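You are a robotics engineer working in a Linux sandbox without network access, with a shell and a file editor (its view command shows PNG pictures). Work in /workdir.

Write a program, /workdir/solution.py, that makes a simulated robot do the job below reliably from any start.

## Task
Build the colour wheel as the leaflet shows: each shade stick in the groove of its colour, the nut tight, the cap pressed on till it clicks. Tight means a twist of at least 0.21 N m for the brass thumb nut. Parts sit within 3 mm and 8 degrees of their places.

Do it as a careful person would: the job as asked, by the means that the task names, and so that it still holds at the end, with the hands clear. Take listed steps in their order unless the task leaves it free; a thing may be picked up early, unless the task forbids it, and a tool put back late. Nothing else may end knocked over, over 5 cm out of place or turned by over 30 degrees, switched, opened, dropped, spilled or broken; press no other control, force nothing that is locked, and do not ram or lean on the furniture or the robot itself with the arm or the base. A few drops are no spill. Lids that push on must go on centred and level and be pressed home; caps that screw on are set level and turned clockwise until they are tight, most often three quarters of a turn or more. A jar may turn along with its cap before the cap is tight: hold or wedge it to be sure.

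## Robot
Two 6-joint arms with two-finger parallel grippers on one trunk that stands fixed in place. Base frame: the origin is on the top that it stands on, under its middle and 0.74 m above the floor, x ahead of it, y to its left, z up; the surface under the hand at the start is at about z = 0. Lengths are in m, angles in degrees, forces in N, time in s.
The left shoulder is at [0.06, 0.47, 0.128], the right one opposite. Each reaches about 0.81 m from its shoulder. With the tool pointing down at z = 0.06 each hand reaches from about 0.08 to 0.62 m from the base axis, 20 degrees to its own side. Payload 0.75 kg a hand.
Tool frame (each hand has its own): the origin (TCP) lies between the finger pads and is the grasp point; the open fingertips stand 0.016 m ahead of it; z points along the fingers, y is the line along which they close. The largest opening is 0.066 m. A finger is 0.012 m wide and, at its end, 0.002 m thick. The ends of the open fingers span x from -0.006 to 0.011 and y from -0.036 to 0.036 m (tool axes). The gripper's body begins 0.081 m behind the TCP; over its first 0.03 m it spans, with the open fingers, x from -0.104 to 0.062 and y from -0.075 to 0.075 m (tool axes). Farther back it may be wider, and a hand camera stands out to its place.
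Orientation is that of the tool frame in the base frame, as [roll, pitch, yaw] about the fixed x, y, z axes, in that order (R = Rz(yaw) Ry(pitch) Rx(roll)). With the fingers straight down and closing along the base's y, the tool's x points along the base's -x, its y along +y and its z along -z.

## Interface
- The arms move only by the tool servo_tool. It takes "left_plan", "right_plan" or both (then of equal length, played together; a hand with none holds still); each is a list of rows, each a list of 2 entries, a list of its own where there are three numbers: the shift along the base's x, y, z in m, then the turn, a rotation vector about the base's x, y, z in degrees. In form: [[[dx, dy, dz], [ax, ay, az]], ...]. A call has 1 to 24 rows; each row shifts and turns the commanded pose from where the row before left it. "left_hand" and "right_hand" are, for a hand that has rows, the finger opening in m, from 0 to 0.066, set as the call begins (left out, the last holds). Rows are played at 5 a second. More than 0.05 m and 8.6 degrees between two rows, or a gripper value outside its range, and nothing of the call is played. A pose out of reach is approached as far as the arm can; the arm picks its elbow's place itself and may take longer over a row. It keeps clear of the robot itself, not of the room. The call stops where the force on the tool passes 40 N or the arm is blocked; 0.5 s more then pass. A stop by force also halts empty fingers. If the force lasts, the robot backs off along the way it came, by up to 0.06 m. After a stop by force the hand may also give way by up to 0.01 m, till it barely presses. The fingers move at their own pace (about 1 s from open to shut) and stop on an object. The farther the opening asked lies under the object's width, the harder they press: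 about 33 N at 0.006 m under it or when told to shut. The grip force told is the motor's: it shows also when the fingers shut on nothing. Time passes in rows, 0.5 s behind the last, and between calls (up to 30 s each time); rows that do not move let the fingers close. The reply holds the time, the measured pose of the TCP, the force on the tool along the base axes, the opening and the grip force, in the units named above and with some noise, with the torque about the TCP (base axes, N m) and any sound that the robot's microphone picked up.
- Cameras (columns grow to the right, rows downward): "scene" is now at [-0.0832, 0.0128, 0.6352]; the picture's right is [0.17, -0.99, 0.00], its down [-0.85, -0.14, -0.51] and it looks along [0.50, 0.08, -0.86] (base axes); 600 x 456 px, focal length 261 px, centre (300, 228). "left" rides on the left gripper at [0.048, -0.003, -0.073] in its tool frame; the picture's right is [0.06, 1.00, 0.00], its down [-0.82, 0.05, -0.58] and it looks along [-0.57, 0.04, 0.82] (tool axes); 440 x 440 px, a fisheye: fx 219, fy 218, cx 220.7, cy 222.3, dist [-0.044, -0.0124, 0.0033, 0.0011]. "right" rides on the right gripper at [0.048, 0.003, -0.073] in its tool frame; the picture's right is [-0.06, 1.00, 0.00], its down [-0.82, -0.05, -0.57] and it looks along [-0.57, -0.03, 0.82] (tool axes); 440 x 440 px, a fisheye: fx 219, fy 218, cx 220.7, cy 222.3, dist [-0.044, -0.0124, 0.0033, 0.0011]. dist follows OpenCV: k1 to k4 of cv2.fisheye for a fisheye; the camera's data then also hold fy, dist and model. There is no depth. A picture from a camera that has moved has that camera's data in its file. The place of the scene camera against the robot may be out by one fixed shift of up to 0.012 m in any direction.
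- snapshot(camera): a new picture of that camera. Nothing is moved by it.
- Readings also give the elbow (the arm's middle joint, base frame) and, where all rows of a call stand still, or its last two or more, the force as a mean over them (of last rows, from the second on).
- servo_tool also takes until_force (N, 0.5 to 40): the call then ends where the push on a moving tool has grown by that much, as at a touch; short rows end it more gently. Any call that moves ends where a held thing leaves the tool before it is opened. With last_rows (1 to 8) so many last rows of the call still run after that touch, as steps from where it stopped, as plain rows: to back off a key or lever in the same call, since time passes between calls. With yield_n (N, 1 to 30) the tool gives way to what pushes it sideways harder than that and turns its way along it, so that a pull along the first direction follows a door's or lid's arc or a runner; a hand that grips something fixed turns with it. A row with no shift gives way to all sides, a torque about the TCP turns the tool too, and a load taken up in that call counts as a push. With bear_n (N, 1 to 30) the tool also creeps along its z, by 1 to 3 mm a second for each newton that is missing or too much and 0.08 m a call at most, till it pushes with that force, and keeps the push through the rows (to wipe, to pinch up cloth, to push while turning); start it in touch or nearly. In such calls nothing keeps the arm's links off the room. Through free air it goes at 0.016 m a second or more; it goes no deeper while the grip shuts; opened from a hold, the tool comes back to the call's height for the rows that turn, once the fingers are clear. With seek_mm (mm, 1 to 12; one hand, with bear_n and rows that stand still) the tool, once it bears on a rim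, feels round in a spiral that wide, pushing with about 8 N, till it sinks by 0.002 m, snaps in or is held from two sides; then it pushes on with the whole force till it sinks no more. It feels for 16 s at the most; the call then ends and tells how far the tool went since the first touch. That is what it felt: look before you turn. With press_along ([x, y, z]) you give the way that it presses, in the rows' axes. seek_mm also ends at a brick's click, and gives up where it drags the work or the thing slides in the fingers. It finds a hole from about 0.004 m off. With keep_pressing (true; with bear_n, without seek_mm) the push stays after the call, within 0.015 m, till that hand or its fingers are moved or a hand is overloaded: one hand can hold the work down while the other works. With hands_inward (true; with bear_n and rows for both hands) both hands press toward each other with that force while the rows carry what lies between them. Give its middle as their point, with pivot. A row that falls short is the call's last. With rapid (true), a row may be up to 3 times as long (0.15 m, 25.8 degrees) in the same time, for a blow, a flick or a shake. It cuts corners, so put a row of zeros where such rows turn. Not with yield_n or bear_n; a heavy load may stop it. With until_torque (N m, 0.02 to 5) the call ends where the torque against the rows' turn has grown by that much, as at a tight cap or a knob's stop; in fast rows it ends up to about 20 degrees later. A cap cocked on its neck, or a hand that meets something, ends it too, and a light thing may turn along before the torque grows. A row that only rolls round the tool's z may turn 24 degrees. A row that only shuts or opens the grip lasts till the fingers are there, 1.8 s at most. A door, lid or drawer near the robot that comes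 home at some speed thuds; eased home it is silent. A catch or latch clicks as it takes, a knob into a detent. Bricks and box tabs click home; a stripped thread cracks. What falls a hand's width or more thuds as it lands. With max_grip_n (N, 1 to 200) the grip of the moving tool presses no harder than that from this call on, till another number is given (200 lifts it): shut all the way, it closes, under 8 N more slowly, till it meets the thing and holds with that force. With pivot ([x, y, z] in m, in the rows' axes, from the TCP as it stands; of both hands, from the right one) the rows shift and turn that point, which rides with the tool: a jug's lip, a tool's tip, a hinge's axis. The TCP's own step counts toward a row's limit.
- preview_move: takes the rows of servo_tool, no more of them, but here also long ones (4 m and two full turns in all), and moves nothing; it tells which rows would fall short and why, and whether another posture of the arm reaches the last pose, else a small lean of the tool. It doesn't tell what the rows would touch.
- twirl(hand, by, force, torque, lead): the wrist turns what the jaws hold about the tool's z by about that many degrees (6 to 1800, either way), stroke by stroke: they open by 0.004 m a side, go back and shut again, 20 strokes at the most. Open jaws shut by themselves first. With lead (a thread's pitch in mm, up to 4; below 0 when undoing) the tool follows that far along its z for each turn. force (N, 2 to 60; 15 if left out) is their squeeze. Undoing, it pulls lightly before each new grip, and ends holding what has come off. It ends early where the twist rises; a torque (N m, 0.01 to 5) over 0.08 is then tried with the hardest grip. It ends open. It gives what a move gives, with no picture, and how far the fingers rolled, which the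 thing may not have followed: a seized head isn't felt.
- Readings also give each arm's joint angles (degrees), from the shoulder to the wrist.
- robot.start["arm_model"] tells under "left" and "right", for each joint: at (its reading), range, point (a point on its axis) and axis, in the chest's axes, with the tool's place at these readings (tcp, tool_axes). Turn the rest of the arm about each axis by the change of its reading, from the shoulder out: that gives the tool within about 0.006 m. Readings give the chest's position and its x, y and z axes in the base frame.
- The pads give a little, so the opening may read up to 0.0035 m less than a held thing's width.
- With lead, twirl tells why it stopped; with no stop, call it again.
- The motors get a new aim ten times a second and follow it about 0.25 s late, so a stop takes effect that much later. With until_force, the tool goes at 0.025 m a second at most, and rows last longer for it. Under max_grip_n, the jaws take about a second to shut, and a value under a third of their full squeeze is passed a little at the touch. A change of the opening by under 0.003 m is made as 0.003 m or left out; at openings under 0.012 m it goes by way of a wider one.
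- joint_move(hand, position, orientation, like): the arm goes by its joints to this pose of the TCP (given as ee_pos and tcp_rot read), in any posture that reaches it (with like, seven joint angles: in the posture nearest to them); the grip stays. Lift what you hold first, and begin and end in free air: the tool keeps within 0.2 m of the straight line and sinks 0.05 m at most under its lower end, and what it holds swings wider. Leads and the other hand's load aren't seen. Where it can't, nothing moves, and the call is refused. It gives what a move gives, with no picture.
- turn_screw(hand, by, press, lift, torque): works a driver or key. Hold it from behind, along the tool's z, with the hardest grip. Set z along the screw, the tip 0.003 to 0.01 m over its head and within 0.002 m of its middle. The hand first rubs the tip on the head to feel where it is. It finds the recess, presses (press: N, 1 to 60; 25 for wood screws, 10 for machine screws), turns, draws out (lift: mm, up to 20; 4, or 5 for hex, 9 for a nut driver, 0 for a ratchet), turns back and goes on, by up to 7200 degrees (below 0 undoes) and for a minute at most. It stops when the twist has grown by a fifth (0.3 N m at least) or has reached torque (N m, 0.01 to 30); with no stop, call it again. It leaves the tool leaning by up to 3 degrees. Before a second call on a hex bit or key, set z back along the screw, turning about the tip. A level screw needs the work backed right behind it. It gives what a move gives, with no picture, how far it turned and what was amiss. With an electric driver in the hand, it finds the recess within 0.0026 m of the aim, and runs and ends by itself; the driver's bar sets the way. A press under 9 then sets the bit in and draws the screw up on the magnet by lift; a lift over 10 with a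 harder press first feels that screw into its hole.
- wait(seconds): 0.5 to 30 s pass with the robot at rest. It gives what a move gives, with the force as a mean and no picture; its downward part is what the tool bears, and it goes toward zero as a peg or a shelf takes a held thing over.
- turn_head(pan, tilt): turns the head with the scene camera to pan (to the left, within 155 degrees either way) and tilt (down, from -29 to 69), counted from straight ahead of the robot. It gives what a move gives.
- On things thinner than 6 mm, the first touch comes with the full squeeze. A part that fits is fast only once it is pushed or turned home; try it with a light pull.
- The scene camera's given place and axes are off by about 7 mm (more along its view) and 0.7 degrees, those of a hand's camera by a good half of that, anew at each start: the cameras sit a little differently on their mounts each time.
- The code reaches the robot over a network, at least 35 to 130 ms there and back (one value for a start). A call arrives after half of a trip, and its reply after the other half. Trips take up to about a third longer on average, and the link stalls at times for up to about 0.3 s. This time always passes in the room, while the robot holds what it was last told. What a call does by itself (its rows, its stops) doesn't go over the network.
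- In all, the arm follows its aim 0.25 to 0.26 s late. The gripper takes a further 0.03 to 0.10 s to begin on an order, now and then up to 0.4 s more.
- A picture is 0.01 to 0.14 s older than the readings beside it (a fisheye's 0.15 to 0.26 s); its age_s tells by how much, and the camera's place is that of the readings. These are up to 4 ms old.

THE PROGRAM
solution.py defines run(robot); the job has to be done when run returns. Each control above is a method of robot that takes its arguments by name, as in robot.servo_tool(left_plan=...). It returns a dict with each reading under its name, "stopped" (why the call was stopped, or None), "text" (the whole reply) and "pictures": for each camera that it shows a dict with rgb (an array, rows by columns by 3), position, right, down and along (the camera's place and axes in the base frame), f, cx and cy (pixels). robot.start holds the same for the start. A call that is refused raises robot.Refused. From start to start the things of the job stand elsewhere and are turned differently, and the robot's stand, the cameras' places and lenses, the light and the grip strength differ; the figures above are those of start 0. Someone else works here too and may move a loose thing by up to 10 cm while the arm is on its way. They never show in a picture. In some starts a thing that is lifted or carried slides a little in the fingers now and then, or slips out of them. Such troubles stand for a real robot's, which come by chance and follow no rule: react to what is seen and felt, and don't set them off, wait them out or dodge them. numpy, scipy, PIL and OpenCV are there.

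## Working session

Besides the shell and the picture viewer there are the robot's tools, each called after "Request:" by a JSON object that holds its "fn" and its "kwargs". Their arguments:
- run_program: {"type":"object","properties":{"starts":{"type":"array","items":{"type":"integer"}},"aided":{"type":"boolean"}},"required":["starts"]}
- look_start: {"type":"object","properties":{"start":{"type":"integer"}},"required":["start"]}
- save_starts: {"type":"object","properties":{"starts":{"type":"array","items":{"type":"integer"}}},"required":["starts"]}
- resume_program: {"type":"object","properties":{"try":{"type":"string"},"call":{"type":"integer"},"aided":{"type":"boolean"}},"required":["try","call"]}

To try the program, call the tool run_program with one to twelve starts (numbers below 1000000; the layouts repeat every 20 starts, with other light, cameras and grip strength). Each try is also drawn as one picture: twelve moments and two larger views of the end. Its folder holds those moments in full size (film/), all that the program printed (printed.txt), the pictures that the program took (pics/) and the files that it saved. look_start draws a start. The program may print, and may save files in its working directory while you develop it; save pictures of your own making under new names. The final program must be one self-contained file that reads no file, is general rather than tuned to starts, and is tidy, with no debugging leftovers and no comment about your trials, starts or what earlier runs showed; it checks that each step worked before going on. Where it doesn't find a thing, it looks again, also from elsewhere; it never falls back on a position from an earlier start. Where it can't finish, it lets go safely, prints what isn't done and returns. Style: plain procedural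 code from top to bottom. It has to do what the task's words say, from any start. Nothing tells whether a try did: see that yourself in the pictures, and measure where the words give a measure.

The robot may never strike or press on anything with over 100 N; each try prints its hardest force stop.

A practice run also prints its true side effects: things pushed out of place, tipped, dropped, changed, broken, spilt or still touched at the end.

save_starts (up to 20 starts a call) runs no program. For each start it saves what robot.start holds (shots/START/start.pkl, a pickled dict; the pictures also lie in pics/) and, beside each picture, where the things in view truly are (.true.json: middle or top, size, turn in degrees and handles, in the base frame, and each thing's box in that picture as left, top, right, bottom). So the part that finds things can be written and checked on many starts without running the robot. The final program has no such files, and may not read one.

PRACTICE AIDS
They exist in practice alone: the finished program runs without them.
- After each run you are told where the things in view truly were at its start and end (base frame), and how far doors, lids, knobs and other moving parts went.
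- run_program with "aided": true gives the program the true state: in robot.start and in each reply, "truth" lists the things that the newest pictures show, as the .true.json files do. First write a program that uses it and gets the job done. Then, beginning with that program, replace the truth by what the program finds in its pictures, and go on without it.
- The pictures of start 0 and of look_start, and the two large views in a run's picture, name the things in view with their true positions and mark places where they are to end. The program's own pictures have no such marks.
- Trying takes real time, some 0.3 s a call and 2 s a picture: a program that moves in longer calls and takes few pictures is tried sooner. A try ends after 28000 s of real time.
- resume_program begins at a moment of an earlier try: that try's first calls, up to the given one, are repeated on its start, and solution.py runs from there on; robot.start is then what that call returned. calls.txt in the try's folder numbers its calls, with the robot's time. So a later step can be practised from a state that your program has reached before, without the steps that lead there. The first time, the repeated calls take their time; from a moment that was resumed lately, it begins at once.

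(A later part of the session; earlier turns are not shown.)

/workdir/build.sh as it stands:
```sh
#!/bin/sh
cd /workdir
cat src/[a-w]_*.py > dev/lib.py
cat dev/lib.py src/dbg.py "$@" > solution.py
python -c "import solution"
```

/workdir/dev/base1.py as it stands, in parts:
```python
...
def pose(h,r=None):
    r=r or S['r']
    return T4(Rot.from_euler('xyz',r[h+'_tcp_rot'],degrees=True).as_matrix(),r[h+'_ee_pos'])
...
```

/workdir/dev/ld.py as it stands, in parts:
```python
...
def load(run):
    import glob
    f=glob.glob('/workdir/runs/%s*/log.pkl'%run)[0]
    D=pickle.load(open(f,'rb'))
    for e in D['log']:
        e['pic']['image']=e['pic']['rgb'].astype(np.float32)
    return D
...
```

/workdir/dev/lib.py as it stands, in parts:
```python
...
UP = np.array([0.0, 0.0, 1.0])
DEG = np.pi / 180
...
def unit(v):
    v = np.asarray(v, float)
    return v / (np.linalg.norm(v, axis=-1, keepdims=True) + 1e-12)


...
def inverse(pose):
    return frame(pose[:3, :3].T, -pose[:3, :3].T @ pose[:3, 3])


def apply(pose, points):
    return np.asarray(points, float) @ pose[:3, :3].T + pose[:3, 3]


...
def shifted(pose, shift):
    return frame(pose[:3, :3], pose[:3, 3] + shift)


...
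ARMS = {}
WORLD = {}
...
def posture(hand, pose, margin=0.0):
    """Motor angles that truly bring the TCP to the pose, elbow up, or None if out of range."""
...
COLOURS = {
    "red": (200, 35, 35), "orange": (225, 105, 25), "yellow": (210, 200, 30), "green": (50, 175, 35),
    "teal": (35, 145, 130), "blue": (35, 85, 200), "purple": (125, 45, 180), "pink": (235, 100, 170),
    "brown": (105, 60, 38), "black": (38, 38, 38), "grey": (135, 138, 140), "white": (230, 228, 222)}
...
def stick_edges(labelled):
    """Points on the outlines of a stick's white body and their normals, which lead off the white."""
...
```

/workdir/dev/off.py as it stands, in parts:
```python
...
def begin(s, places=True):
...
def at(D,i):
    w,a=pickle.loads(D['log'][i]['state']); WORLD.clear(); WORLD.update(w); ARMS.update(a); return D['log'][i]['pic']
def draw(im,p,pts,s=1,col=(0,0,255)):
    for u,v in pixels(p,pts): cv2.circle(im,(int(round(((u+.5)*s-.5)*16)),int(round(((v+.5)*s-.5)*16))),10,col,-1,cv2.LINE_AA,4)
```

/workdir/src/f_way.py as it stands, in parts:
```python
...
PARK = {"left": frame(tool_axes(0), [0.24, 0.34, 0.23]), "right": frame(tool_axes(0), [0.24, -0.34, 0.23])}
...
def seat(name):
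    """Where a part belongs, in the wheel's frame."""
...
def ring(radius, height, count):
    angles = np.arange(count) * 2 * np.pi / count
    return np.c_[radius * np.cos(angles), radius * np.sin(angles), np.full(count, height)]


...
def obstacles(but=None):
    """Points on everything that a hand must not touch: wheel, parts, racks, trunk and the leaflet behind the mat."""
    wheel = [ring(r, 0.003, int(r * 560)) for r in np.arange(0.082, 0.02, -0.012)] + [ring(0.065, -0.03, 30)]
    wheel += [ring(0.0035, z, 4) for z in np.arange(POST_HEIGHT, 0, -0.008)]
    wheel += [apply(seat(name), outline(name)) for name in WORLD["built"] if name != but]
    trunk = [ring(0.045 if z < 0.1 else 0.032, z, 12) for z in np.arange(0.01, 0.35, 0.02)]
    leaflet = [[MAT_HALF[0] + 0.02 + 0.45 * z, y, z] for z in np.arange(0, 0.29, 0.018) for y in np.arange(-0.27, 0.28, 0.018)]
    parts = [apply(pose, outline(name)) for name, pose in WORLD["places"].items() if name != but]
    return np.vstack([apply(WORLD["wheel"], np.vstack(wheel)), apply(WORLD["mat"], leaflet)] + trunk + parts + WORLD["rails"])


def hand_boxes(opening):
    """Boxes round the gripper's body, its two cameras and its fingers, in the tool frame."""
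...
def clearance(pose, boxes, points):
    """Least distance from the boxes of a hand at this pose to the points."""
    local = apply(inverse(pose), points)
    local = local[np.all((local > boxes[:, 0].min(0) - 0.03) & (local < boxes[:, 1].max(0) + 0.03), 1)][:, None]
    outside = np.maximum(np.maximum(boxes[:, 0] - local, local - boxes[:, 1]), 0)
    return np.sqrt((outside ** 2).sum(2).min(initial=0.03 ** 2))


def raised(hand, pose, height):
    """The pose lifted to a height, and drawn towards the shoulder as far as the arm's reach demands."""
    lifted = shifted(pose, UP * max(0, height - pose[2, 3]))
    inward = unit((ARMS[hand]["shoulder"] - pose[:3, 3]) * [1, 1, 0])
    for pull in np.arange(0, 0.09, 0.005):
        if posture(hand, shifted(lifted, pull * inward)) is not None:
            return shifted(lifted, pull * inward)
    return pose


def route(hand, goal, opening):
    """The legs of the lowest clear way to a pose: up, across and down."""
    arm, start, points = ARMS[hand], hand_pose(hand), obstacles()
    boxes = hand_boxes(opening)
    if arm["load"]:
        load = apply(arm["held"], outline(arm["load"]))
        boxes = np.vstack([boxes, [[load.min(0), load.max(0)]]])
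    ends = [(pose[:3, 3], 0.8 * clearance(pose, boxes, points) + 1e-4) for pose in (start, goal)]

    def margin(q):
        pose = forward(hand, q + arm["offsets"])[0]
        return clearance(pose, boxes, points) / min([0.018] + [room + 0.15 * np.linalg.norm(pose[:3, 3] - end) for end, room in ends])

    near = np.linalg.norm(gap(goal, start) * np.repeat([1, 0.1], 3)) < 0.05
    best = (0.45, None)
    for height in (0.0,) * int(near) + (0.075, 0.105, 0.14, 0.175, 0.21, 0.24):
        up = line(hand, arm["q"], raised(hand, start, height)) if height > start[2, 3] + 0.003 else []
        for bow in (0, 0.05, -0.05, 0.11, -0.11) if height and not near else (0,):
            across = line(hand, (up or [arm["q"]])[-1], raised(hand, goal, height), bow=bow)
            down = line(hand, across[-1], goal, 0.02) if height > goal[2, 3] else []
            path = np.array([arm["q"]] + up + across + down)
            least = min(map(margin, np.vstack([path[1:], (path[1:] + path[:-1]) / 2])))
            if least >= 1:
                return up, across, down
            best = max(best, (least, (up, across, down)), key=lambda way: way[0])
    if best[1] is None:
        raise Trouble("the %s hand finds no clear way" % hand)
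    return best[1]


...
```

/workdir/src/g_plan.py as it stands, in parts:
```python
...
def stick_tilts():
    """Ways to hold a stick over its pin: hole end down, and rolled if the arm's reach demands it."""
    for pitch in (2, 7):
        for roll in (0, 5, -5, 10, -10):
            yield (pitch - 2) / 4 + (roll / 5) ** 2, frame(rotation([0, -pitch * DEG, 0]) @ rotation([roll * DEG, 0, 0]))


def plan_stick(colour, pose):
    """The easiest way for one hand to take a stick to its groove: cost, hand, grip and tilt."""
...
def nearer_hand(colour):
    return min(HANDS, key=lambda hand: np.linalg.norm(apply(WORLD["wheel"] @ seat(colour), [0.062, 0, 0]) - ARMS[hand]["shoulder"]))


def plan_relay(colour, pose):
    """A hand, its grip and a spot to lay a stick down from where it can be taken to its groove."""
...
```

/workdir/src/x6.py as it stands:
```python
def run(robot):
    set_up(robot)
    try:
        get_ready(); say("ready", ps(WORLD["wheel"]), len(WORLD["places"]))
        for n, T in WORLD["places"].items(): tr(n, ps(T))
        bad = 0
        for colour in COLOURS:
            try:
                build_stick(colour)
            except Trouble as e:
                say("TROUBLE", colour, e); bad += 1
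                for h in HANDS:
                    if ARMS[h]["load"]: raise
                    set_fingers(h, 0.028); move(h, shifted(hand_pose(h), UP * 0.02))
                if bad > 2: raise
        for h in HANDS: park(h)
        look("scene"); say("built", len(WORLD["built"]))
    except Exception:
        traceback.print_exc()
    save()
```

View /tmp/a.png

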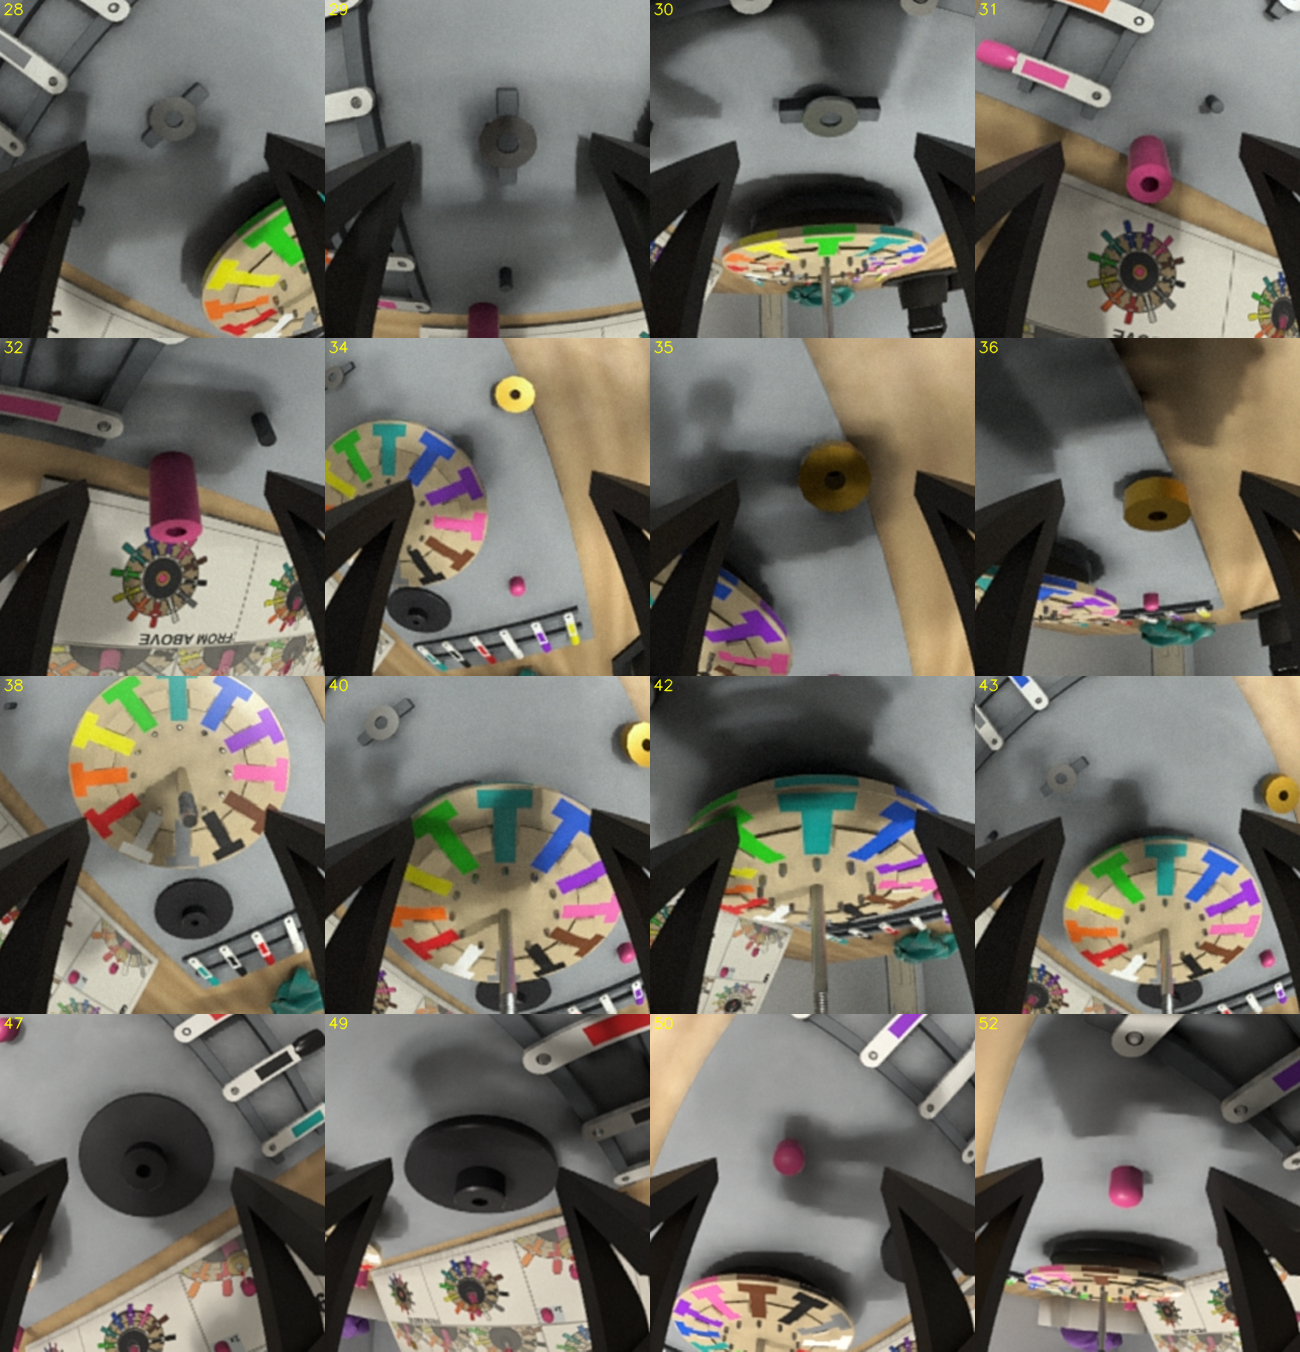

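```bash
cd /workdir; python - <<'E'
s=open('src/f_way.py').read()
s=s.replace('''    trunk = [ring(0.045 if z < 0.1 else 0.032, z, 12) for z in np.arange(0.01, 0.35, 0.02)]
''','''    trunk = [ring(0.045 if z < 0.1 else 0.034, z, 24) for z in np.arange(0.01, 0.35, 0.012)]
''')
a=s.index('def raised'); b=s.index('def route')
s=s[:a]+'''def raised(hand, pose, height):
    """The pose lifted to a height, and drawn away from the trunk and towards the shoulder as far as need be."""
    lifted = shifted(pose, UP * max(0, height - pose[2, 3]))
    camera = apply(lifted, [-0.09, 0, -0.12]) * [1, 1, 0]
    if height > pose[2, 3]:
        lifted = shifted(lifted, unit(camera) * np.clip(0.1 - np.linalg.norm(camera), 0, 0.02))
    inward = unit((ARMS[hand]["shoulder"] - pose[:3, 3]) * [1, 1, 0])
    for pull in np.arange(0, 0.09, 0.005):
        if posture(hand, shifted(lifted, pull * inward)) is not None:
            return shifted(lifted, pull * inward)
    return pose


'''+s[b:]
open('src/f_way.py','w').write(s)
s=open('src/g_plan.py').read()
s=s.replace("for roll in (0, 5, -5, 10, -10):","for roll in (0, 5, -5, 10, -10, 14, -14):")
open('src/g_plan.py','w').write(s)
E
./build.sh; cd dev; cat > p1.py <<'E'
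from off import *
for s in map(int,sys.argv[1:]):
    begin(s); out=[]; t=time.time()
    for c in COLOURS:
        cost,h,g,tl=plan_stick(c,WORLD['places'][c]); txt=c
        if cost>4 and (h is None or h!=nearer_hand(c)):
            try:
                gv,g,spot=plan_relay(c,WORLD['places'][c]); cost,h,g,tl=plan_stick(c,spot); txt+=' R'
            except Trouble as e: txt+=' FAIL %s'%e
        del WORLD['places'][c]
        if h is None: out.append(txt+' NONE')
        else:
            goal=WORLD['wheel']@seat(c)@tl@g; ARMS[h].update(q=posture(h,PARK[h]),load=c,held=inverse(g))
            try: route(h,shifted(goal,UP*0.022),0.012)
            except Trouble as e: txt+=' NOROUTE'
            ARMS[h]['load']=None
            if cost>3 or len(txt)>len(c): out.append('%s %.0f roll%.0f room%.0f'%(txt,cost,np.arcsin(tl[2,1])/DEG,1e3*clearance(goal,hand_boxes(0.028),obstacles(c))))
        WORLD['built'].append(c)
    print(s,round(time.time()-t),' | '.join(out))
E
python p1.py 0 1 3 4 5 6 7 10 11 12 18
```

```text
0 3 yellow R 0 roll0 room6 | grey R 0 roll0 room6
1 3 red 4 roll-5 room5 | yellow R 0 roll0 room6 | grey R 0 roll0 room6
3 1 yellow 12 roll-14 room5 | black 3 roll5 room5
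4 2 orange R 0 roll0 room5 | white 6 roll-10 room4
5 6 red R 1 roll5 room5 | yellow R 0 roll0 room6 | teal R 1 roll-5 room5 | white R 3 roll0 room6
6 3 yellow R 0 roll0 room6 | teal R 4 roll10 room5
7 4 red 6 roll10 room4 | yellow 9 roll10 room2 | white R 6 roll-10 room5
10 2 white 4 roll0 room5
11 5 red 9 roll10 room3 | pink 7 roll10 room5 | black R 7 roll-10 room7 | grey R 7 roll10 room5
12 3 yellow R 0 roll0 room6 | brown 4 roll-5 room5 | grey R 0 roll0 room6
18 2 yellow 3 roll-5 room5 | teal 3 roll5 room5 | black 13 roll-14 room2
```

```bash
cd /workdir; ./build.sh src/x6.py
```

```text
(no output)
```

Request:
{"fn": "run_program", "kwargs": {"starts": [27,31,38,23]}}

```text
start 27: the program ran to its end; ended at 545 s after 400 calls; force stops 0; side effects: none; picture: runs/020_start27/film.png
truly, at the start (base frame, m): wheel stand middle [0.193, 0.003, 0.071], turned 75.0 degrees; red shade stick middle [0.337, 0.25, 0.019], turned 90.0 degrees; orange shade stick middle [0.381, -0.23, 0.019], turned -90.0 degrees; yellow shade stick middle [0.205, 0.25, 0.019], turned 90.0 degrees; green shade stick middle [0.249, -0.23, 0.019], turned -90.0 degrees; teal shade stick middle [0.425, 0.25, 0.019], turned 90.0 degrees; blue shade stick middle [0.293, -0.23, 0.019], turned -90.0 degrees; purple shade stick middle [0.249, 0.25, 0.019], turned 90.0 degrees; pink shade stick middle [0.425, -0.23, 0.019], turned -90.0 degrees; brown shade stick middle [0.205, -0.23, 0.019], turned -90.0 degrees; black shade stick middle [0.381, 0.25, 0.019], turned 90.0 degrees; grey shade stick middle [0.337, -0.23, 0.019], turned -90.0 degrees; white shade stick middle [0.293, 0.25, 0.019], turned 90.0 degrees; black wheel cover middle [0.392, 0.061, 0.019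], turned 30.0 degrees; pink grip sleeve middle [0.361, -0.095, 0.026], turned 68.0 degrees; wide washer middle [0.315, -0.14, 0.017], turned -90.0 degrees
truly, at the end (base frame, m): wheel stand middle [0.193, 0.003, 0.071], turned 75.0 degrees; red shade stick middle [0.128, 0.02, 0.048], turned 165.0 degrees; orange shade stick middle [0.146, 0.05, 0.048], turned 135.0 degrees; yellow shade stick middle [0.175, 0.067, 0.048], turned 106.0 degrees; green shade stick middle [0.21, 0.067, 0.048], turned 75.0 degrees; teal shade stick middle [0.24, 0.05, 0.048], turned 45.0 degrees; blue shade stick middle [0.257, 0.02, 0.048], turned 15.0 degrees; purple shade stick middle [0.258, -0.014, 0.048], turned -15.0 degrees; pink shade stick middle [0.24, -0.044, 0.048], turned -45.0 degrees; brown shade stick middle [0.21, -0.062, 0.048], turned -75.0 degrees; black shade stick middle [0.176, -0.061, 0.048], turned -105.0 degrees; grey shade stick middle [0.146, -0.044, 0.048], turned -134.0 degrees; white shade stick middle [0.373, -0.019, 0.01], turned 180.0 degrees; black wheel cover middle [0.392, 0.061, 0.019], turned 30.0 degrees; pink grip sleeve middle [0.361, -0.095, 0.026], turned 68.0 degrees; wide washer middle [0.315, -0.14, 0.017], turned -90.0 degrees
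[82] ready [188.6   3.9  48.9] [ -0.1   0.1 164.5] 17
[531] TROUBLE white the white stick is not where it was
[544] built 11

start 31: the program ran to its end; ended at 587 s after 417 calls; force stops 0; side effects: none; picture: runs/020_start31/film.png
truly, at the start (base frame, m): wheel stand middle [0.178, -0.008, 0.07], turned 13.0 degrees; red shade stick middle [0.337, 0.25, 0.019], turned 90.0 degrees; orange shade stick middle [0.381, -0.23, 0.019], turned -90.0 degrees; yellow shade stick middle [0.205, 0.25, 0.019], turned 90.0 degrees; green shade stick middle [0.249, -0.23, 0.019], turned -90.0 degrees; teal shade stick middle [0.425, 0.25, 0.019], turned 90.0 degrees; blue shade stick middle [0.293, -0.23, 0.019], turned -90.0 degrees; purple shade stick middle [0.249, 0.25, 0.019], turned 90.0 degrees; pink shade stick middle [0.425, -0.23, 0.019], turned -90.0 degrees; brown shade stick middle [0.205, -0.23, 0.019], turned -90.0 degrees; black shade stick middle [0.381, 0.25, 0.019], turned 90.0 degrees; grey shade stick middle [0.337, -0.23, 0.019], turned -90.0 degrees; white shade stick middle [0.293, 0.25, 0.019], turned 90.0 degrees; black wheel cover middle [0.385, 0.145, 0.019], turned -90.0 degrees; pink grip sleeve middle [0.402, -0.025, 0.026], turned 142.0 degrees; wide washer middle [0.315, -0.14, 0.017], turned -90.0 degrees
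truly, at the end (base frame, m): wheel stand middle [0.177, -0.008, 0.07], turned 13.0 degrees; red shade stick middle [0.164, 0.057, 0.046], turned 102.0 degrees; orange shade stick middle [0.198, 0.055, 0.048], turned 74.0 degrees; yellow shade stick middle [0.227, 0.037, 0.051], turned 43.0 degrees; green shade stick middle [0.243, 0.007, 0.052], turned 13.0 degrees; teal shade stick middle [0.242, -0.028, 0.052], turned -17.0 degrees; blue shade stick middle [0.224, -0.057, 0.05], turned -48.0 degrees; purple shade stick middle [0.194, -0.073, 0.048], turned -78.0 degrees; pink shade stick middle [0.159, -0.071, 0.045], turned -108.0 degrees; brown shade stick middle [0.13, -0.053, 0.043], turned -138.0 degrees; black shade stick middle [0.114, -0.023, 0.042], turned -167.0 degrees; grey shade stick middle [0.116, 0.013, 0.042], turned 162.0 degrees; white shade stick middle [0.293, 0.249, 0.019], turned 90.0 degrees; black wheel cover middle [0.385, 0.145, 0.019], turned -90.0 degrees; pink grip sleeve middle [0.402, -0.025, 0.026], turned 142.0 degrees; wide washer middle [0.315, -0.14, 0.017], turned -90.0 degrees
[82] ready [182.1 -10.   46.6] [ -4.7   1.1 102. ] 17
[578] TROUBLE white the white stick is not where it was
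[587] built 11

start 38: the program ran to its end; ended at 493 s after 397 calls; force stops 0; side effects: none; picture: runs/020_start38/film.png
truly, at the start (base frame, m): wheel stand middle [0.252, -0.034, 0.071], turned -69.0 degrees; red shade stick middle [0.387, 0.2, 0.019], turned 90.0 degrees; orange shade stick middle [0.431, -0.279, 0.019], turned -90.0 degrees; yellow shade stick middle [0.255, 0.2, 0.019], turned 90.0 degrees; green shade stick middle [0.299, -0.279, 0.019], turned -90.0 degrees; teal shade stick middle [0.475, 0.2, 0.019], turned 90.0 degrees; blue shade stick middle [0.343, -0.279, 0.019], turned -90.0 degrees; purple shade stick middle [0.299, 0.2, 0.019], turned 90.0 degrees; pink shade stick middle [0.475, -0.279, 0.019], turned -90.0 degrees; brown shade stick middle [0.255, -0.279, 0.019], turned -90.0 degrees; black shade stick middle [0.431, 0.2, 0.019], turned 90.0 degrees; grey shade stick middle [0.387, -0.279, 0.019], turned -90.0 degrees; white shade stick middle [0.343, 0.2, 0.019], turned 90.0 degrees; black wheel cover middle [0.469, -0.004, 0.019], turned -100.0 degrees; pink grip sleeve middle [0.442, -0.097, 0.026], turned 139.0 degrees; wide washer middle [0.365, -0.19, 0.017], turned -90.0 degrees
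truly, at the end (base frame, m): wheel stand middle [0.252, -0.034, 0.071], turned -69.0 degrees; red shade stick middle [0.314, -0.01, 0.048], turned 21.0 degrees; orange shade stick middle [0.318, -0.044, 0.048], turned -9.0 degrees; yellow shade stick middle [0.304, -0.075, 0.048], turned -39.0 degrees; green shade stick middle [0.276, -0.096, 0.048], turned -69.0 degrees; teal shade stick middle [0.242, -0.1, 0.048], turned -99.0 degrees; blue shade stick middle [0.21, -0.086, 0.048], turned -129.0 degrees; purple shade stick middle [0.19, -0.058, 0.048], turned -159.0 degrees; pink shade stick middle [0.186, -0.024, 0.048], turned 172.0 degrees; brown shade stick middle [0.2, 0.007, 0.048], turned 142.0 degrees; black shade stick middle [0.227, 0.028, 0.048], turned 113.0 degrees; grey shade stick middle [0.263, 0.032, 0.048], turned 79.0 degrees; white shade stick middle [0.343, 0.2, 0.019], turned 90.0 degrees; black wheel cover middle [0.469, -0.004, 0.019], turned -100.0 degrees; pink grip sleeve middle [0.442, -0.097, 0.026], turned 139.0 degrees; wide washer middle [0.365, -0.19, 0.017], turned -90.0 degrees
[77] ready [250.6 -32.3  48.4] [ 0.  -0.2 21.8] 17
[483] TROUBLE white the white stick is not where it was
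[493] built 11

start 23: the program ran to its end; ended at 255 s after 191 calls; force stops 0; side effects: cw yellow is still touched; picture: runs/020_start23/film.png
truly, at the start (base frame, m): wheel stand middle [0.283, -0.021, 0.071], turned 86.0 degrees; red shade stick middle [0.287, 0.25, 0.019], turned 90.0 degrees; orange shade stick middle [0.331, -0.23, 0.019], turned -90.0 degrees; yellow shade stick middle [0.155, 0.25, 0.019], turned 90.0 degrees; green shade stick middle [0.199, -0.23, 0.019], turned -90.0 degrees; teal shade stick middle [0.375, 0.25, 0.019], turned 90.0 degrees; blue shade stick middle [0.243, -0.23, 0.019], turned -90.0 degrees; purple shade stick middle [0.199, 0.25, 0.019], turned 90.0 degrees; pink shade stick middle [0.375, -0.23, 0.019], turned -90.0 degrees; brown shade stick middle [0.155, -0.23, 0.019], turned -90.0 degrees; black shade stick middle [0.331, 0.25, 0.019], turned 90.0 degrees; grey shade stick middle [0.287, -0.23, 0.019], turned -90.0 degrees; white shade stick middle [0.243, 0.25, 0.019], turned 90.0 degrees; black wheel cover middle [0.326, 0.129, 0.019], turned -8.0 degrees; pink grip sleeve middle [0.362, -0.155, 0.026], turned 178.0 degrees; wide washer middle [0.265, -0.14, 0.017], turned -90.0 degrees
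truly, at the end (base frame, m): wheel stand middle [0.283, -0.021, 0.071], turned 87.0 degrees; red shade stick middle [0.216, -0.017, 0.048], turned 175.0 degrees; orange shade stick middle [0.227, 0.016, 0.048], turned 147.0 degrees; yellow shade stick middle [0.253, 0.038, 0.049], turned 117.0 degrees; green shade stick middle [0.199, -0.23, 0.019], turned -90.0 degrees; teal shade stick middle [0.375, 0.249, 0.019], turned 90.0 degrees; blue shade stick middle [0.243, -0.23, 0.019], turned -90.0 degrees; purple shade stick middle [0.199, 0.249, 0.019], turned 90.0 degrees; brown shade stick middle [0.155, -0.23, 0.019], turned -90.0 degrees; black shade stick middle [0.331, 0.249, 0.019], turned 90.0 degrees; grey shade stick middle [0.287, -0.23, 0.019], turned -90.0 degrees; white shade stick middle [0.243, 0.249, 0.019], turned 90.0 degrees; black wheel cover middle [0.326, 0.129, 0.019], turned -8.0 degrees; wide washer middle [0.265, -0.14, 0.017], turned -90.0 degrees; brass thumb nut middle [0.149, -0.018, 0.016], turned 21.0 degrees; pink end cap middle [0.228, -0.16, 0.017], turned -5.0 degrees
[80] ready [278.1 -22.9  47.8] [  0.1   0.1 175.8] 17
[252] TROUBLE yellow the yellow stick does not go over its pin
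Traceback (most recent call last):
  File "solution.py", line 1211, in run
    build_stick(colour)
    ~~~~~~~~~~~^^^^^^^^
  File "solution.py", line 1153, in build_stick
    seat_stick(hand, tilt)
    ~~~~~~~~~~^^^^^^^^^^^^
  File "solution.py", line 1128, in seat_stick
    raise Trouble("the %s stick does not go over its pin" % colour)
<run_path>.Trouble: the yellow stick does not go over its pin
```

```bash
cd /workdir; for s in 27 31 38; do grep -B2 TROUBLE runs/020_start$s/trace.txt | cut -c1-160; done; sed -n '/PLAN yellow/,$p' runs/020_start23/trace.txt | grep -v camgap | cut -c1-150 | sed -n '14,75p'
```

```text
[531] look 103 left call 392
[531]    see white [ 0.8 -0.1  1.8] [ 0.1 -0.3 -0.7] at [401.2 -19.9  11.3] [  0.1  -0.3 179.3]
[531] TROUBLE white the white stick is not where it was
[578] look 110 right call 411
[578]    see white None at None
[578] TROUBLE white the white stick is not where it was
[483] look 99 right call 390
[483]    see white None at None
[483] TROUBLE white the white stick is not where it was
[183]   travel left [160.2  99.8  44.7] [-179.6    7.1   90.3] err [0.7 0.8 0. ] [ 0.  -0.3  0.1] F [ 0.9 -0.8  5.3]
[183] look 38 left call 126
[183]    see yellow [ 0. -0.  0.] [-0.1  0.4 -0. ] at [159.3 161.2  34.5] [ -0.4   0.4 -90.1]
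[183]    held [63.   0.1  2.5] [-179.7   -7.5 -179.8] in seat [184.6  26.7 -14.4] [ -0.5   0.5 154. ]
[185]    step err [ 0.4  0.4 -0.6] [-0.2 -0.1  0.3] F [-0.8 -0.7 10.1]
[188]    fingers 0.028 0.0281 0.2
[190] look 39 left call 131
[190]    see yellow [0.4 0.1 1.4] [-0.3  0.7 -0.3] at [160.1 161.6  10.9] [ -0.3   0.7 -90.3]
[190] PLAN yellow 0.3 right [65.  0. 14.] [180.   0. 180.] [0. 0. 0.] [ 0. -2.  0.]
[194]   travel left [240. 340. 230.] [180.   0. 180.] err [ 0.5 -0.6 -0.1] [-0.1  0.4 -0.2] F [ 1.4 -2.  -5.5]
[200]   travel right [159.7  96.6  54.9] [180.    0.   89.7] err [1.7 1.  6.5] [ 0.7 -0.2  0.1] F [ 3.8 23.6  2.4]
[200] look 40 right call 136
[200]    see yellow [ 0.6 -0.7 -1. ] [ 0.  -0.  -0.1] at [159.4 161.   10. ] [  0.   -0.  -90.4]
[202]    step err [-0.2 -0.5 -1.8] [-0.2  0.1  0.1] F [ 4.6 26.  -0.2]
[202] look 41 right call 139
[202]    see yellow [-0.1  0.4 -0.1] [ 0.3 -0.7 -0.1] at [159.7 161.2   9.9] [  0.3  -0.7 -90.5]
[204]    step err [-0.  -0.5  0.3] [-0.2  0.1 -0. ] F [1.2 5.9 8.7]
[206]    fingers 0.0 0.0122 16.1
[208] look 42 right call 144
[208]    see yellow [-0.  -0.1  0.4] [ 0.1 -0.5  0.8] at [160.2 161.6  28.1] [  0.1  -0.5 -89.6]
[208]    held [64.6 -0.5 13.6] [180.    0.7 179.2] in seat [184.6  25.7 -20.8] [  0.1  -0.4 154.5]
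[216]   travel right [236.3  64.8  86.2] [179.9   1.2 -65. ] err [-0.8  1.5 -1.2] [-0.   0.1 -0.1] F [ 5.8 22.1  1.1]
[216] look 43 right call 148
[216]    see yellow [ 0.   0.1 -0.1] [ 0.3 -0.1 -0.1] at [264.6   5.3  72.4] [  0.3  -1.9 115.9]
[216]    held [64.6 -0.3 13.7] [-179.7    0.7  179.2] in seat [-1.7 -0.1 23.1] [ 0.3 -2.   0. ]
[216]    wheel [1.  0.2 0. ] [-0.2 -0.   0. ] 82
[219]    step err [0.4 0.6 2. ] [ 0.1 -0.3 -0. ] F [ 4.7 15.1  2.3]
[221]    step err [-0.1 -0.2 -3.5] [-0.2  0.1  0. ] F [ 2.4  7.2 -3.4]
[223]    step err [-0.4 -0.1  0.8] [-0.1  0.1  0.1] F [0.5 2.4 4.4]
[223] look 44 right call 155
[223]    see yellow [ 0.   0.1 -0. ] [-0.  -0.1 -0.1] at [262.9   6.7  56.4] [ -0.2  -2.2 115.7]
[223]    held [64.5 -0.2 13.7] [-179.7    0.8  179.3] in seat [0.3 0.8 7.2] [-0.2 -2.3 -0.2]
[223]    wheel [ 1.4  0.3 -0.6] [-0.4 -0.1 -0.1] 81
[225]    step err [ 0.2  0.  -3.4] [ 0.  -0.   0.1] F [-0.5 -1.6 -0.8]
[225] look 45 right call 158
[225]    see yellow [-0. -0.  0.] [ 0.4 -0.1  0.1] at [262.2   6.5  52.6] [  0.3  -2.4 115.8]
[225]    held [64.6 -0.3 13.7] [-179.4    0.9  179.3] in seat [0.5 1.6 3.4] [ 0.3 -2.5 -0.1]
[225]    wheel [ 1.2  0.3 -0.7] [-0.6  0.1  0.1] 71
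[226] look 46 right call 160
[226]    see yellow [-0.   0.1  0.1] [ 0.3  0.1 -0.1] at [262.1   5.2  66.3] [  0.5  -2.3 115.8]
[226]    held [64.6 -0.2 13.6] [-179.1    0.9  179.3] in seat [-0.7  2.2 17.1] [ 0.5 -2.5 -0.1]
[226]    wheel [ 1.2  0.5 -0.1] [-0.4 -0.   0. ] 85
[228]    step err [0.  0.8 2.6] [0.3 0.2 0.1] F [-0.6 -3.2  2. ]
[230]    step err [-0.3 -0.5 -2.1] [-0.   0.1  0.1] F [ 2.2  8.  -2. ]
[232]    step err [ 0.5 -0.2 -0.3] [-0.1 -0.2 -0.2] F [ 3.9 11.4  2.7]
[232] look 47 right call 167
[232]    see yellow [0.1 0.1 0. ] [ 0.2  0.2 -0.1] at [262.1   6.5  57.5] [  0.2  -2.1 116. ]
[232]    held [64.5 -0.2 13.6] [-178.9    0.6  179.4] in seat [0.5 1.6 8.3] [ 0.2 -2.2  0.2]
[232]    wheel [ 1.5  0.3 -0.4] [-0.4 -0.  -0.1] 82
[234]    step err [-0.5 -0.1 -2.7] [0. 0. 0.] F [ 7.  19.2  0.7]
[234] look 48 right call 170
[234]    see yellow [-0.   0.1  0. ] [ 0.1  0.2 -0. ] at [262.7   6.6  52.1] [ -0.1  -2.  115.7]
[234]    held [64.5 -0.1 13.5] [-178.8    0.4  179.4] in seat [0.4 1.  2.8] [-0.1 -2.1 -0.2]
[234]    wheel [ 1.6  0.3 -0.7] [-0.5  0.1 -0. ] 77
[236] look 49 right call 172
[236]    see yellow [-0.  0.  0.] [ 0.4 -0.2 -0.1] at [262.    5.6  65.3] [  0.3  -2.3 115.6]
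[236]    held [64.5 -0.1 13.5] [-178.3    0.6  179.5] in seat [-0.3  2.1 16.1] [ 0.3 -2.4 -0.2]
[236]    wheel [ 1.3  0.3 -0.1] [-0.5 -0.1  0. ] 85
[238]    step err [0.  0.4 2.1] [0.2 0.1 0. ] F [ 4.4 14.2  2.7]
[240]    step err [-0.1 -0.4 -1.8] [-0. -0.  0.] F [-1.1 -2.5 -6.6]
[242]    step err [-0.2 -0.1  1.5] [-0. -0. -0.] F [1.4 4.4 3.8]
[244]    step err [ 0.2 -0.6 -1.6] [-0.1 -0.   0. ] F [-0.8 -2.  -5.5]
```

```bash
cd /workdir/dev; cat > q7.py <<'E'
from off import *
S=[]
for run in ('019_start0','019_start5','020_start27','020_start31','020_start38','020_start23'):
    D=load(run); S+=[(run,)+s for s in D['steps'] if s[3] is not None]
pickle.dump(S,open('/tmp/steps.pkl','wb'))
for r,h,q0,g,aim,q1 in [s for s in S if s[0]=='020_start23'][-22:]:
    print(h[0],(g[1:3]/DEG).round(0),'want',((g-q0)/DEG).round(2),'lead',((aim-g)/DEG).round(2)[:3],'lag',((aim-q1)/DEG).round(2))
E
python q7.py
```

```text
r [34. 72.] want [-0.16  0.38  0.73  0.51 -1.08 -0.68] lead [-0.16 -0.31  0.1 ] lag [-0.11 -0.45  0.3   0.1  -0.5  -0.11]
l [-10. 140.] want [ 1.63  2.9   1.33 -2.41 -3.68  2.53] lead [ 0.2   0.02 -0.05] lag [ 0.3  -0.1   0.07 -0.19 -0.06  0.33]
l [ -8. 141.] want [ 0.06  1.94  1.1  -0.12 -2.96  0.24] lead [ 0.22 -0.01 -0.02] lag [ 0.27  0.15  0.02 -0.31 -0.24  0.42]
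l [ 12. 116.] want [ 0.01  1.86  1.87 -0.17 -4.24  0.04] lead [ 0.04 -0.12 -0.01] lag [ 0.01 -0.18  0.25 -0.35 -0.55  0.43]
r [53. 42.] want [-0.05 -0.53  3.39 -0.09 -3.63 -0.02] lead [-0.15 -3.1   0.15] lag [-0.15 -3.02  0.34 -0.05 -0.41 -0.06]
r [53. 43.] want [-0.03  0.57  1.56  0.05 -1.96 -0.04] lead [-0.   -0.42  0.19] lag [-0.02 -0.4   0.11  0.21 -0.1  -0.17]
r [46. 47.] want [ 0.28 -0.04  2.91 -0.13 -3.22  0.24] lead [ 0.15 -1.7   0.17] lag [ 0.22 -1.75 -0.11 -0.36 -0.15  0.3 ]
r [46. 46.] want [ 0.07 -0.14 -1.08 -0.27  1.01  0.13] lead [ 0.17 -3.   -0.87] lag [ 0.16 -2.77 -0.62 -0.12  0.    0.18]
r [46. 47.] want [-0.01  0.31  1.05  0.03 -1.14 -0.04] lead [ 0.01 -0.4   0.11] lag [ 0.03 -0.41 -0.04  0.04 -0.01 -0.05]
r [46. 49.] want [ 0.    0.01  1.35  0.13 -1.41 -0.13] lead [ 0.01 -1.67  0.07] lag [-0.01 -1.61  0.61  0.15 -0.84 -0.27]
r [46. 49.] want [ 0.2   0.09  1.58 -0.54 -2.02  0.13] lead [ 0.16 -0.4   0.19] lag [ 0.07 -0.45 -0.21  0.19 -0.08 -0.04]
r [46. 48.] want [-0.09 -0.15 -1.17  0.34  1.1  -0.24] lead [-0.15 -2.93 -0.81] lag [-0.16 -3.01 -0.27  0.22 -0.19 -0.33]
r [46. 49.] want [-0.01  0.02  1.31  0.06 -1.26 -0.15] lead [-0.   -1.68  0.09] lag [ 0.   -1.67  0.13 -0.01 -0.31 -0.  ]
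r [46. 50.] want [ 0.04 -0.12  1.77 -0.21 -2.02  0.32] lead [-0.   -2.94  0.1 ] lag [ 0.03 -2.97  0.67 -0.03 -0.82  0.13]
r [45. 50.] want [ 0.12 -0.03  1.58 -0.3  -1.92 -0.14] lead [ 0.14 -1.67  0.22] lag [ 0.08 -1.79  0.04  0.14 -0.27 -0.24]
r [45. 49.] want [-0.06 -0.23 -0.92  0.2   0.98 -0.08] lead [-0.15 -2.94 -0.69] lag [-0.15 -2.97 -0.29  0.12 -0.22 -0.19]
r [45. 50.] want [ 0.    0.09  1.14 -0.02 -1.19 -0.  ] lead [-0.01 -0.41  0.18] lag [ 0.01 -0.44 -0.04  0.04 -0.06 -0.  ]
r [45. 49.] want [ 0.02 -0.15 -0.96 -0.02  1.16  0.02] lead [-0.01 -2.95 -0.59] lag [-0.02 -2.94 -0.31 -0.03 -0.15 -0.03]
r [45. 50.] want [-0.01  0.13  1.02 -0.09 -1.04 -0.01] lead [-0.01 -0.41  0.13] lag [ 0.05 -0.38 -0.28  0.1  -0.02  0.03]
r [45. 49.] want [ 0.06 -0.08 -1.15  0.11  1.13  0.05] lead [ 0.13 -2.95 -0.53] lag [ 0.12 -2.86 -0.81  0.18  0.16  0.12]
r [45. 50.] want [-0.01  0.2   0.46  0.05 -0.69 -0.02] lead [-0.01 -0.41  0.03] lag [-0.01 -0.35 -0.13  0.05 -0.15 -0.  ]
r [45. 51.] want [ 0.16  0.57  0.52 -0.51 -0.78  0.22] lead [ 0.13 -0.39 -0.01] lag [ 0.25  0.02 -0.78 -0.2   0.45  0.28]
```

```bash
cd /workdir/dev; cat > q8.py <<'E'
from off import *
S=pickle.load(open('/tmp/steps.pkl','rb')); begin(0)
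Q0,G,A,Q1=[np.array([s[i] for s in S])/DEG for i in (2,3,4,5)]
L=A-Q1; M=Q1-Q0; W=G-Q0
small=np.abs(W).max(1)<6
print(len(S),small.sum())
for j in range(6):
    for sg in (1,-1):
        k=small&(sg*M[:,j]>0.15)
        out=[]
        for lo,hi in ((20,55),(55,75),(75,100),(100,150)):
            kk=k&(G[:,2]>lo)&(G[:,2]<=hi)
            out.append('%5.2f±%.2f(%3d)'%(L[kk,j].mean(),L[kk,j].std(),kk.sum()) if kk.sum()>2 else ' '*15)
        print(j,sg,' '.join(out))
k=small&(M[:,2]>0.15)&(M[:,4]<-0.15)
print('corr elbow/wrist',np.corrcoef(L[k,2],L[k,4])[0,1],'corr shoulder/elbow',np.corrcoef(L[k,1],L[k,2])[0,1])
k&=G[:,2]<70
for lo,hi in ((-9,-0.04),(-0.04,0.04),(0.04,0.2),(0.2,9)):
    kk=k&(W[:,1]>lo)&(W[:,1]<=hi); print('shoulder want',lo,hi,kk.sum(),L[kk,2].mean().round(2),L[kk,2].std().round(2),L[kk,4].mean().round(2))
E
python q8.py
```

```text
380 379
0 1  0.12±0.07(  8)  0.10±0.06( 13)  0.14±0.05( 12)  0.17±0.10( 47)
0 -1                 -0.13±0.05(  7) -0.11±0.05( 19) -0.11±0.08( 11)
1 1 -0.47±0.33( 24) -0.34±0.12( 67) -0.20±0.13( 83) -0.04±0.15(107)
1 -1 -2.80±0.48( 23) -2.75±0.11( 21) -2.42±0.14(  9)                
2 1 -0.08±0.37( 52) -0.03±0.22( 68)  0.03±0.15( 79)  0.08±0.13(102)
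2 -1 -0.56±0.44( 29) -0.65±0.21( 25) -0.71±0.13( 12) -0.68±0.13(  5)
3 1  0.15±0.10( 15)  0.06±0.13( 28)  0.07±0.11( 34)  0.05±0.07(  8)
3 -1 -0.03±0.16( 19) -0.04±0.15( 28) -0.13±0.14( 26) -0.15±0.12( 75)
4 1  0.02±0.31( 27)  0.08±0.21( 25)  0.21±0.16( 10)                
4 -1 -0.12±0.30( 52) -0.15±0.24( 67) -0.16±0.18( 83) -0.20±0.18(106)
5 1  0.03±0.11( 14)  0.08±0.18( 25)  0.10±0.16( 39)  0.20±0.19( 81)
5 -1 -0.06±0.18( 19) -0.09±0.13( 43) -0.07±0.14( 28) -0.10±0.26( 11)
corr elbow/wrist -0.8975609980100424 corr shoulder/elbow -0.07680012078078646
shoulder want -9 -0.04 13 0.1 0.39 -0.3
shoulder want -0.04 0.04 12 -0.1 0.41 -0.12
shoulder want 0.04 0.2 18 -0.02 0.26 -0.2
shoulder want 0.2 9 67 -0.09 0.25 -0.09
```

```bash
cd /workdir/dev; cat > q1.py <<'E'
from off import *
ims=[]
for run,i in (('020_start27',103),('020_start31',110),('020_start38',99)):
    D=load(run); c='white'
    p=at(D,i); im=bgr(p['image'],1.5); draw(im,p,apply(WORLD['places'][c],stick_edges(False)[0]),1.5); ims.append(im[:450,100:560])
cv2.imwrite('/tmp/a.png',np.hstack(ims))
E
python q1.py; for s in 27 31 38; do sed -n '/PLAN white/,$p' ../runs/020_start$s/trace.txt | grep "see\|travel" | cut -c1-130; done
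```

```text
[501]   travel right [ 240. -340.  230.] [180.   0. 180.] err [-1.  -0.2  0.3] [-0.  -0.1 -0. ] F [ 1.9  1.7 -5.3]
[506]   travel left [290.3 280.   61.2] [179.8   7.1 -90.6] err [ 0.8 -0.2 -1.9] [0.1 0.  0.1] F [0.8 0.2 4.5]
[506]    see white [-0.3 -0.5 -0.4] [0.  0.7 0.1] at [290.1 216.7  20.9] [ 0.3  0.6 89.5]
[508]    see white [-0.  -0.1 -0.1] [ 0.   0.3 -0. ] at [290.2 216.7  20.8] [ 0.   0.3 89.5]
[514]    see white [-0.1 -0.3  0.4] [-0.   0.4  0.4] at [291.7 215.6  36.5] [-0.1  0.4 90.1]
[526]   travel left [338.3 -19.5  43.6] [-180.     7.2   -0.2] err [0.4 0.6 1.3] [-0.2  0.1 -0.3] F [ 3.3 -4.3  3.7]
[526]    see white [ 0.  -0.1 -0.3] [0.1 0.2 0.2] at [401.6 -20.1  33. ] [  -0.1    0.2 -179.5]
[531]    see white [ 0.8 -0.1  1.8] [ 0.1 -0.3 -0.7] at [401.2 -19.9  11.3] [  0.1  -0.3 179.3]
[543]   travel left [240. 340. 230.] [180.   0. 180.] err [-1.  -0.8  0.7] [-0.2  0.  -0.2] F [ 4.8 -5.3  3.3]
[544]   travel right [ 240. -340.  230.] [180.   0. 180.] err [-0.5 -1.  -0.3] [0.  0.2 0.1] F [6.4 4.1 4.6]
[573]   travel left [240. 340. 230.] [180.   0. 180.] err [0.9 0.5 1.6] [-0.3 -0.2  0.1] F [-5.2  3.5 -5.1]
[578]   travel right [ 337.  -252.8   64.6] [179.5   9.1  89.5] err [-0. -1. -1.] [-0.  -0.1 -0.1] F [0.9 0.  4.3]
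[578]    see white None at None
[587]   travel right [ 240. -340.  230.] [180.   0. 180.] err [-0.9  1.1  0.4] [0.1 0.1 0.1] F [ 0.4  2.1 -5.5]
[483]   travel right [ 386.6 -297.4   59.2] [179.5   9.2  90.6] err [-0.9 -0.9 -1.1] [-0.2 -0.   0.4] F [2.4 1.1 3.8]
[483]    see white None at None
[489]   travel left [240. 340. 230.] [180.   0. 180.] err [ 0.5 -0.1 -0. ] [-0.1  0.   0.1] F [0.7 1.2 5.6]
[493]   travel right [ 240. -340.  230.] [180.   0. 180.] err [1.2 0.8 0.2] [-0.1 -0.  -0.1] F [ 0.6  2.5 -4.2]
```

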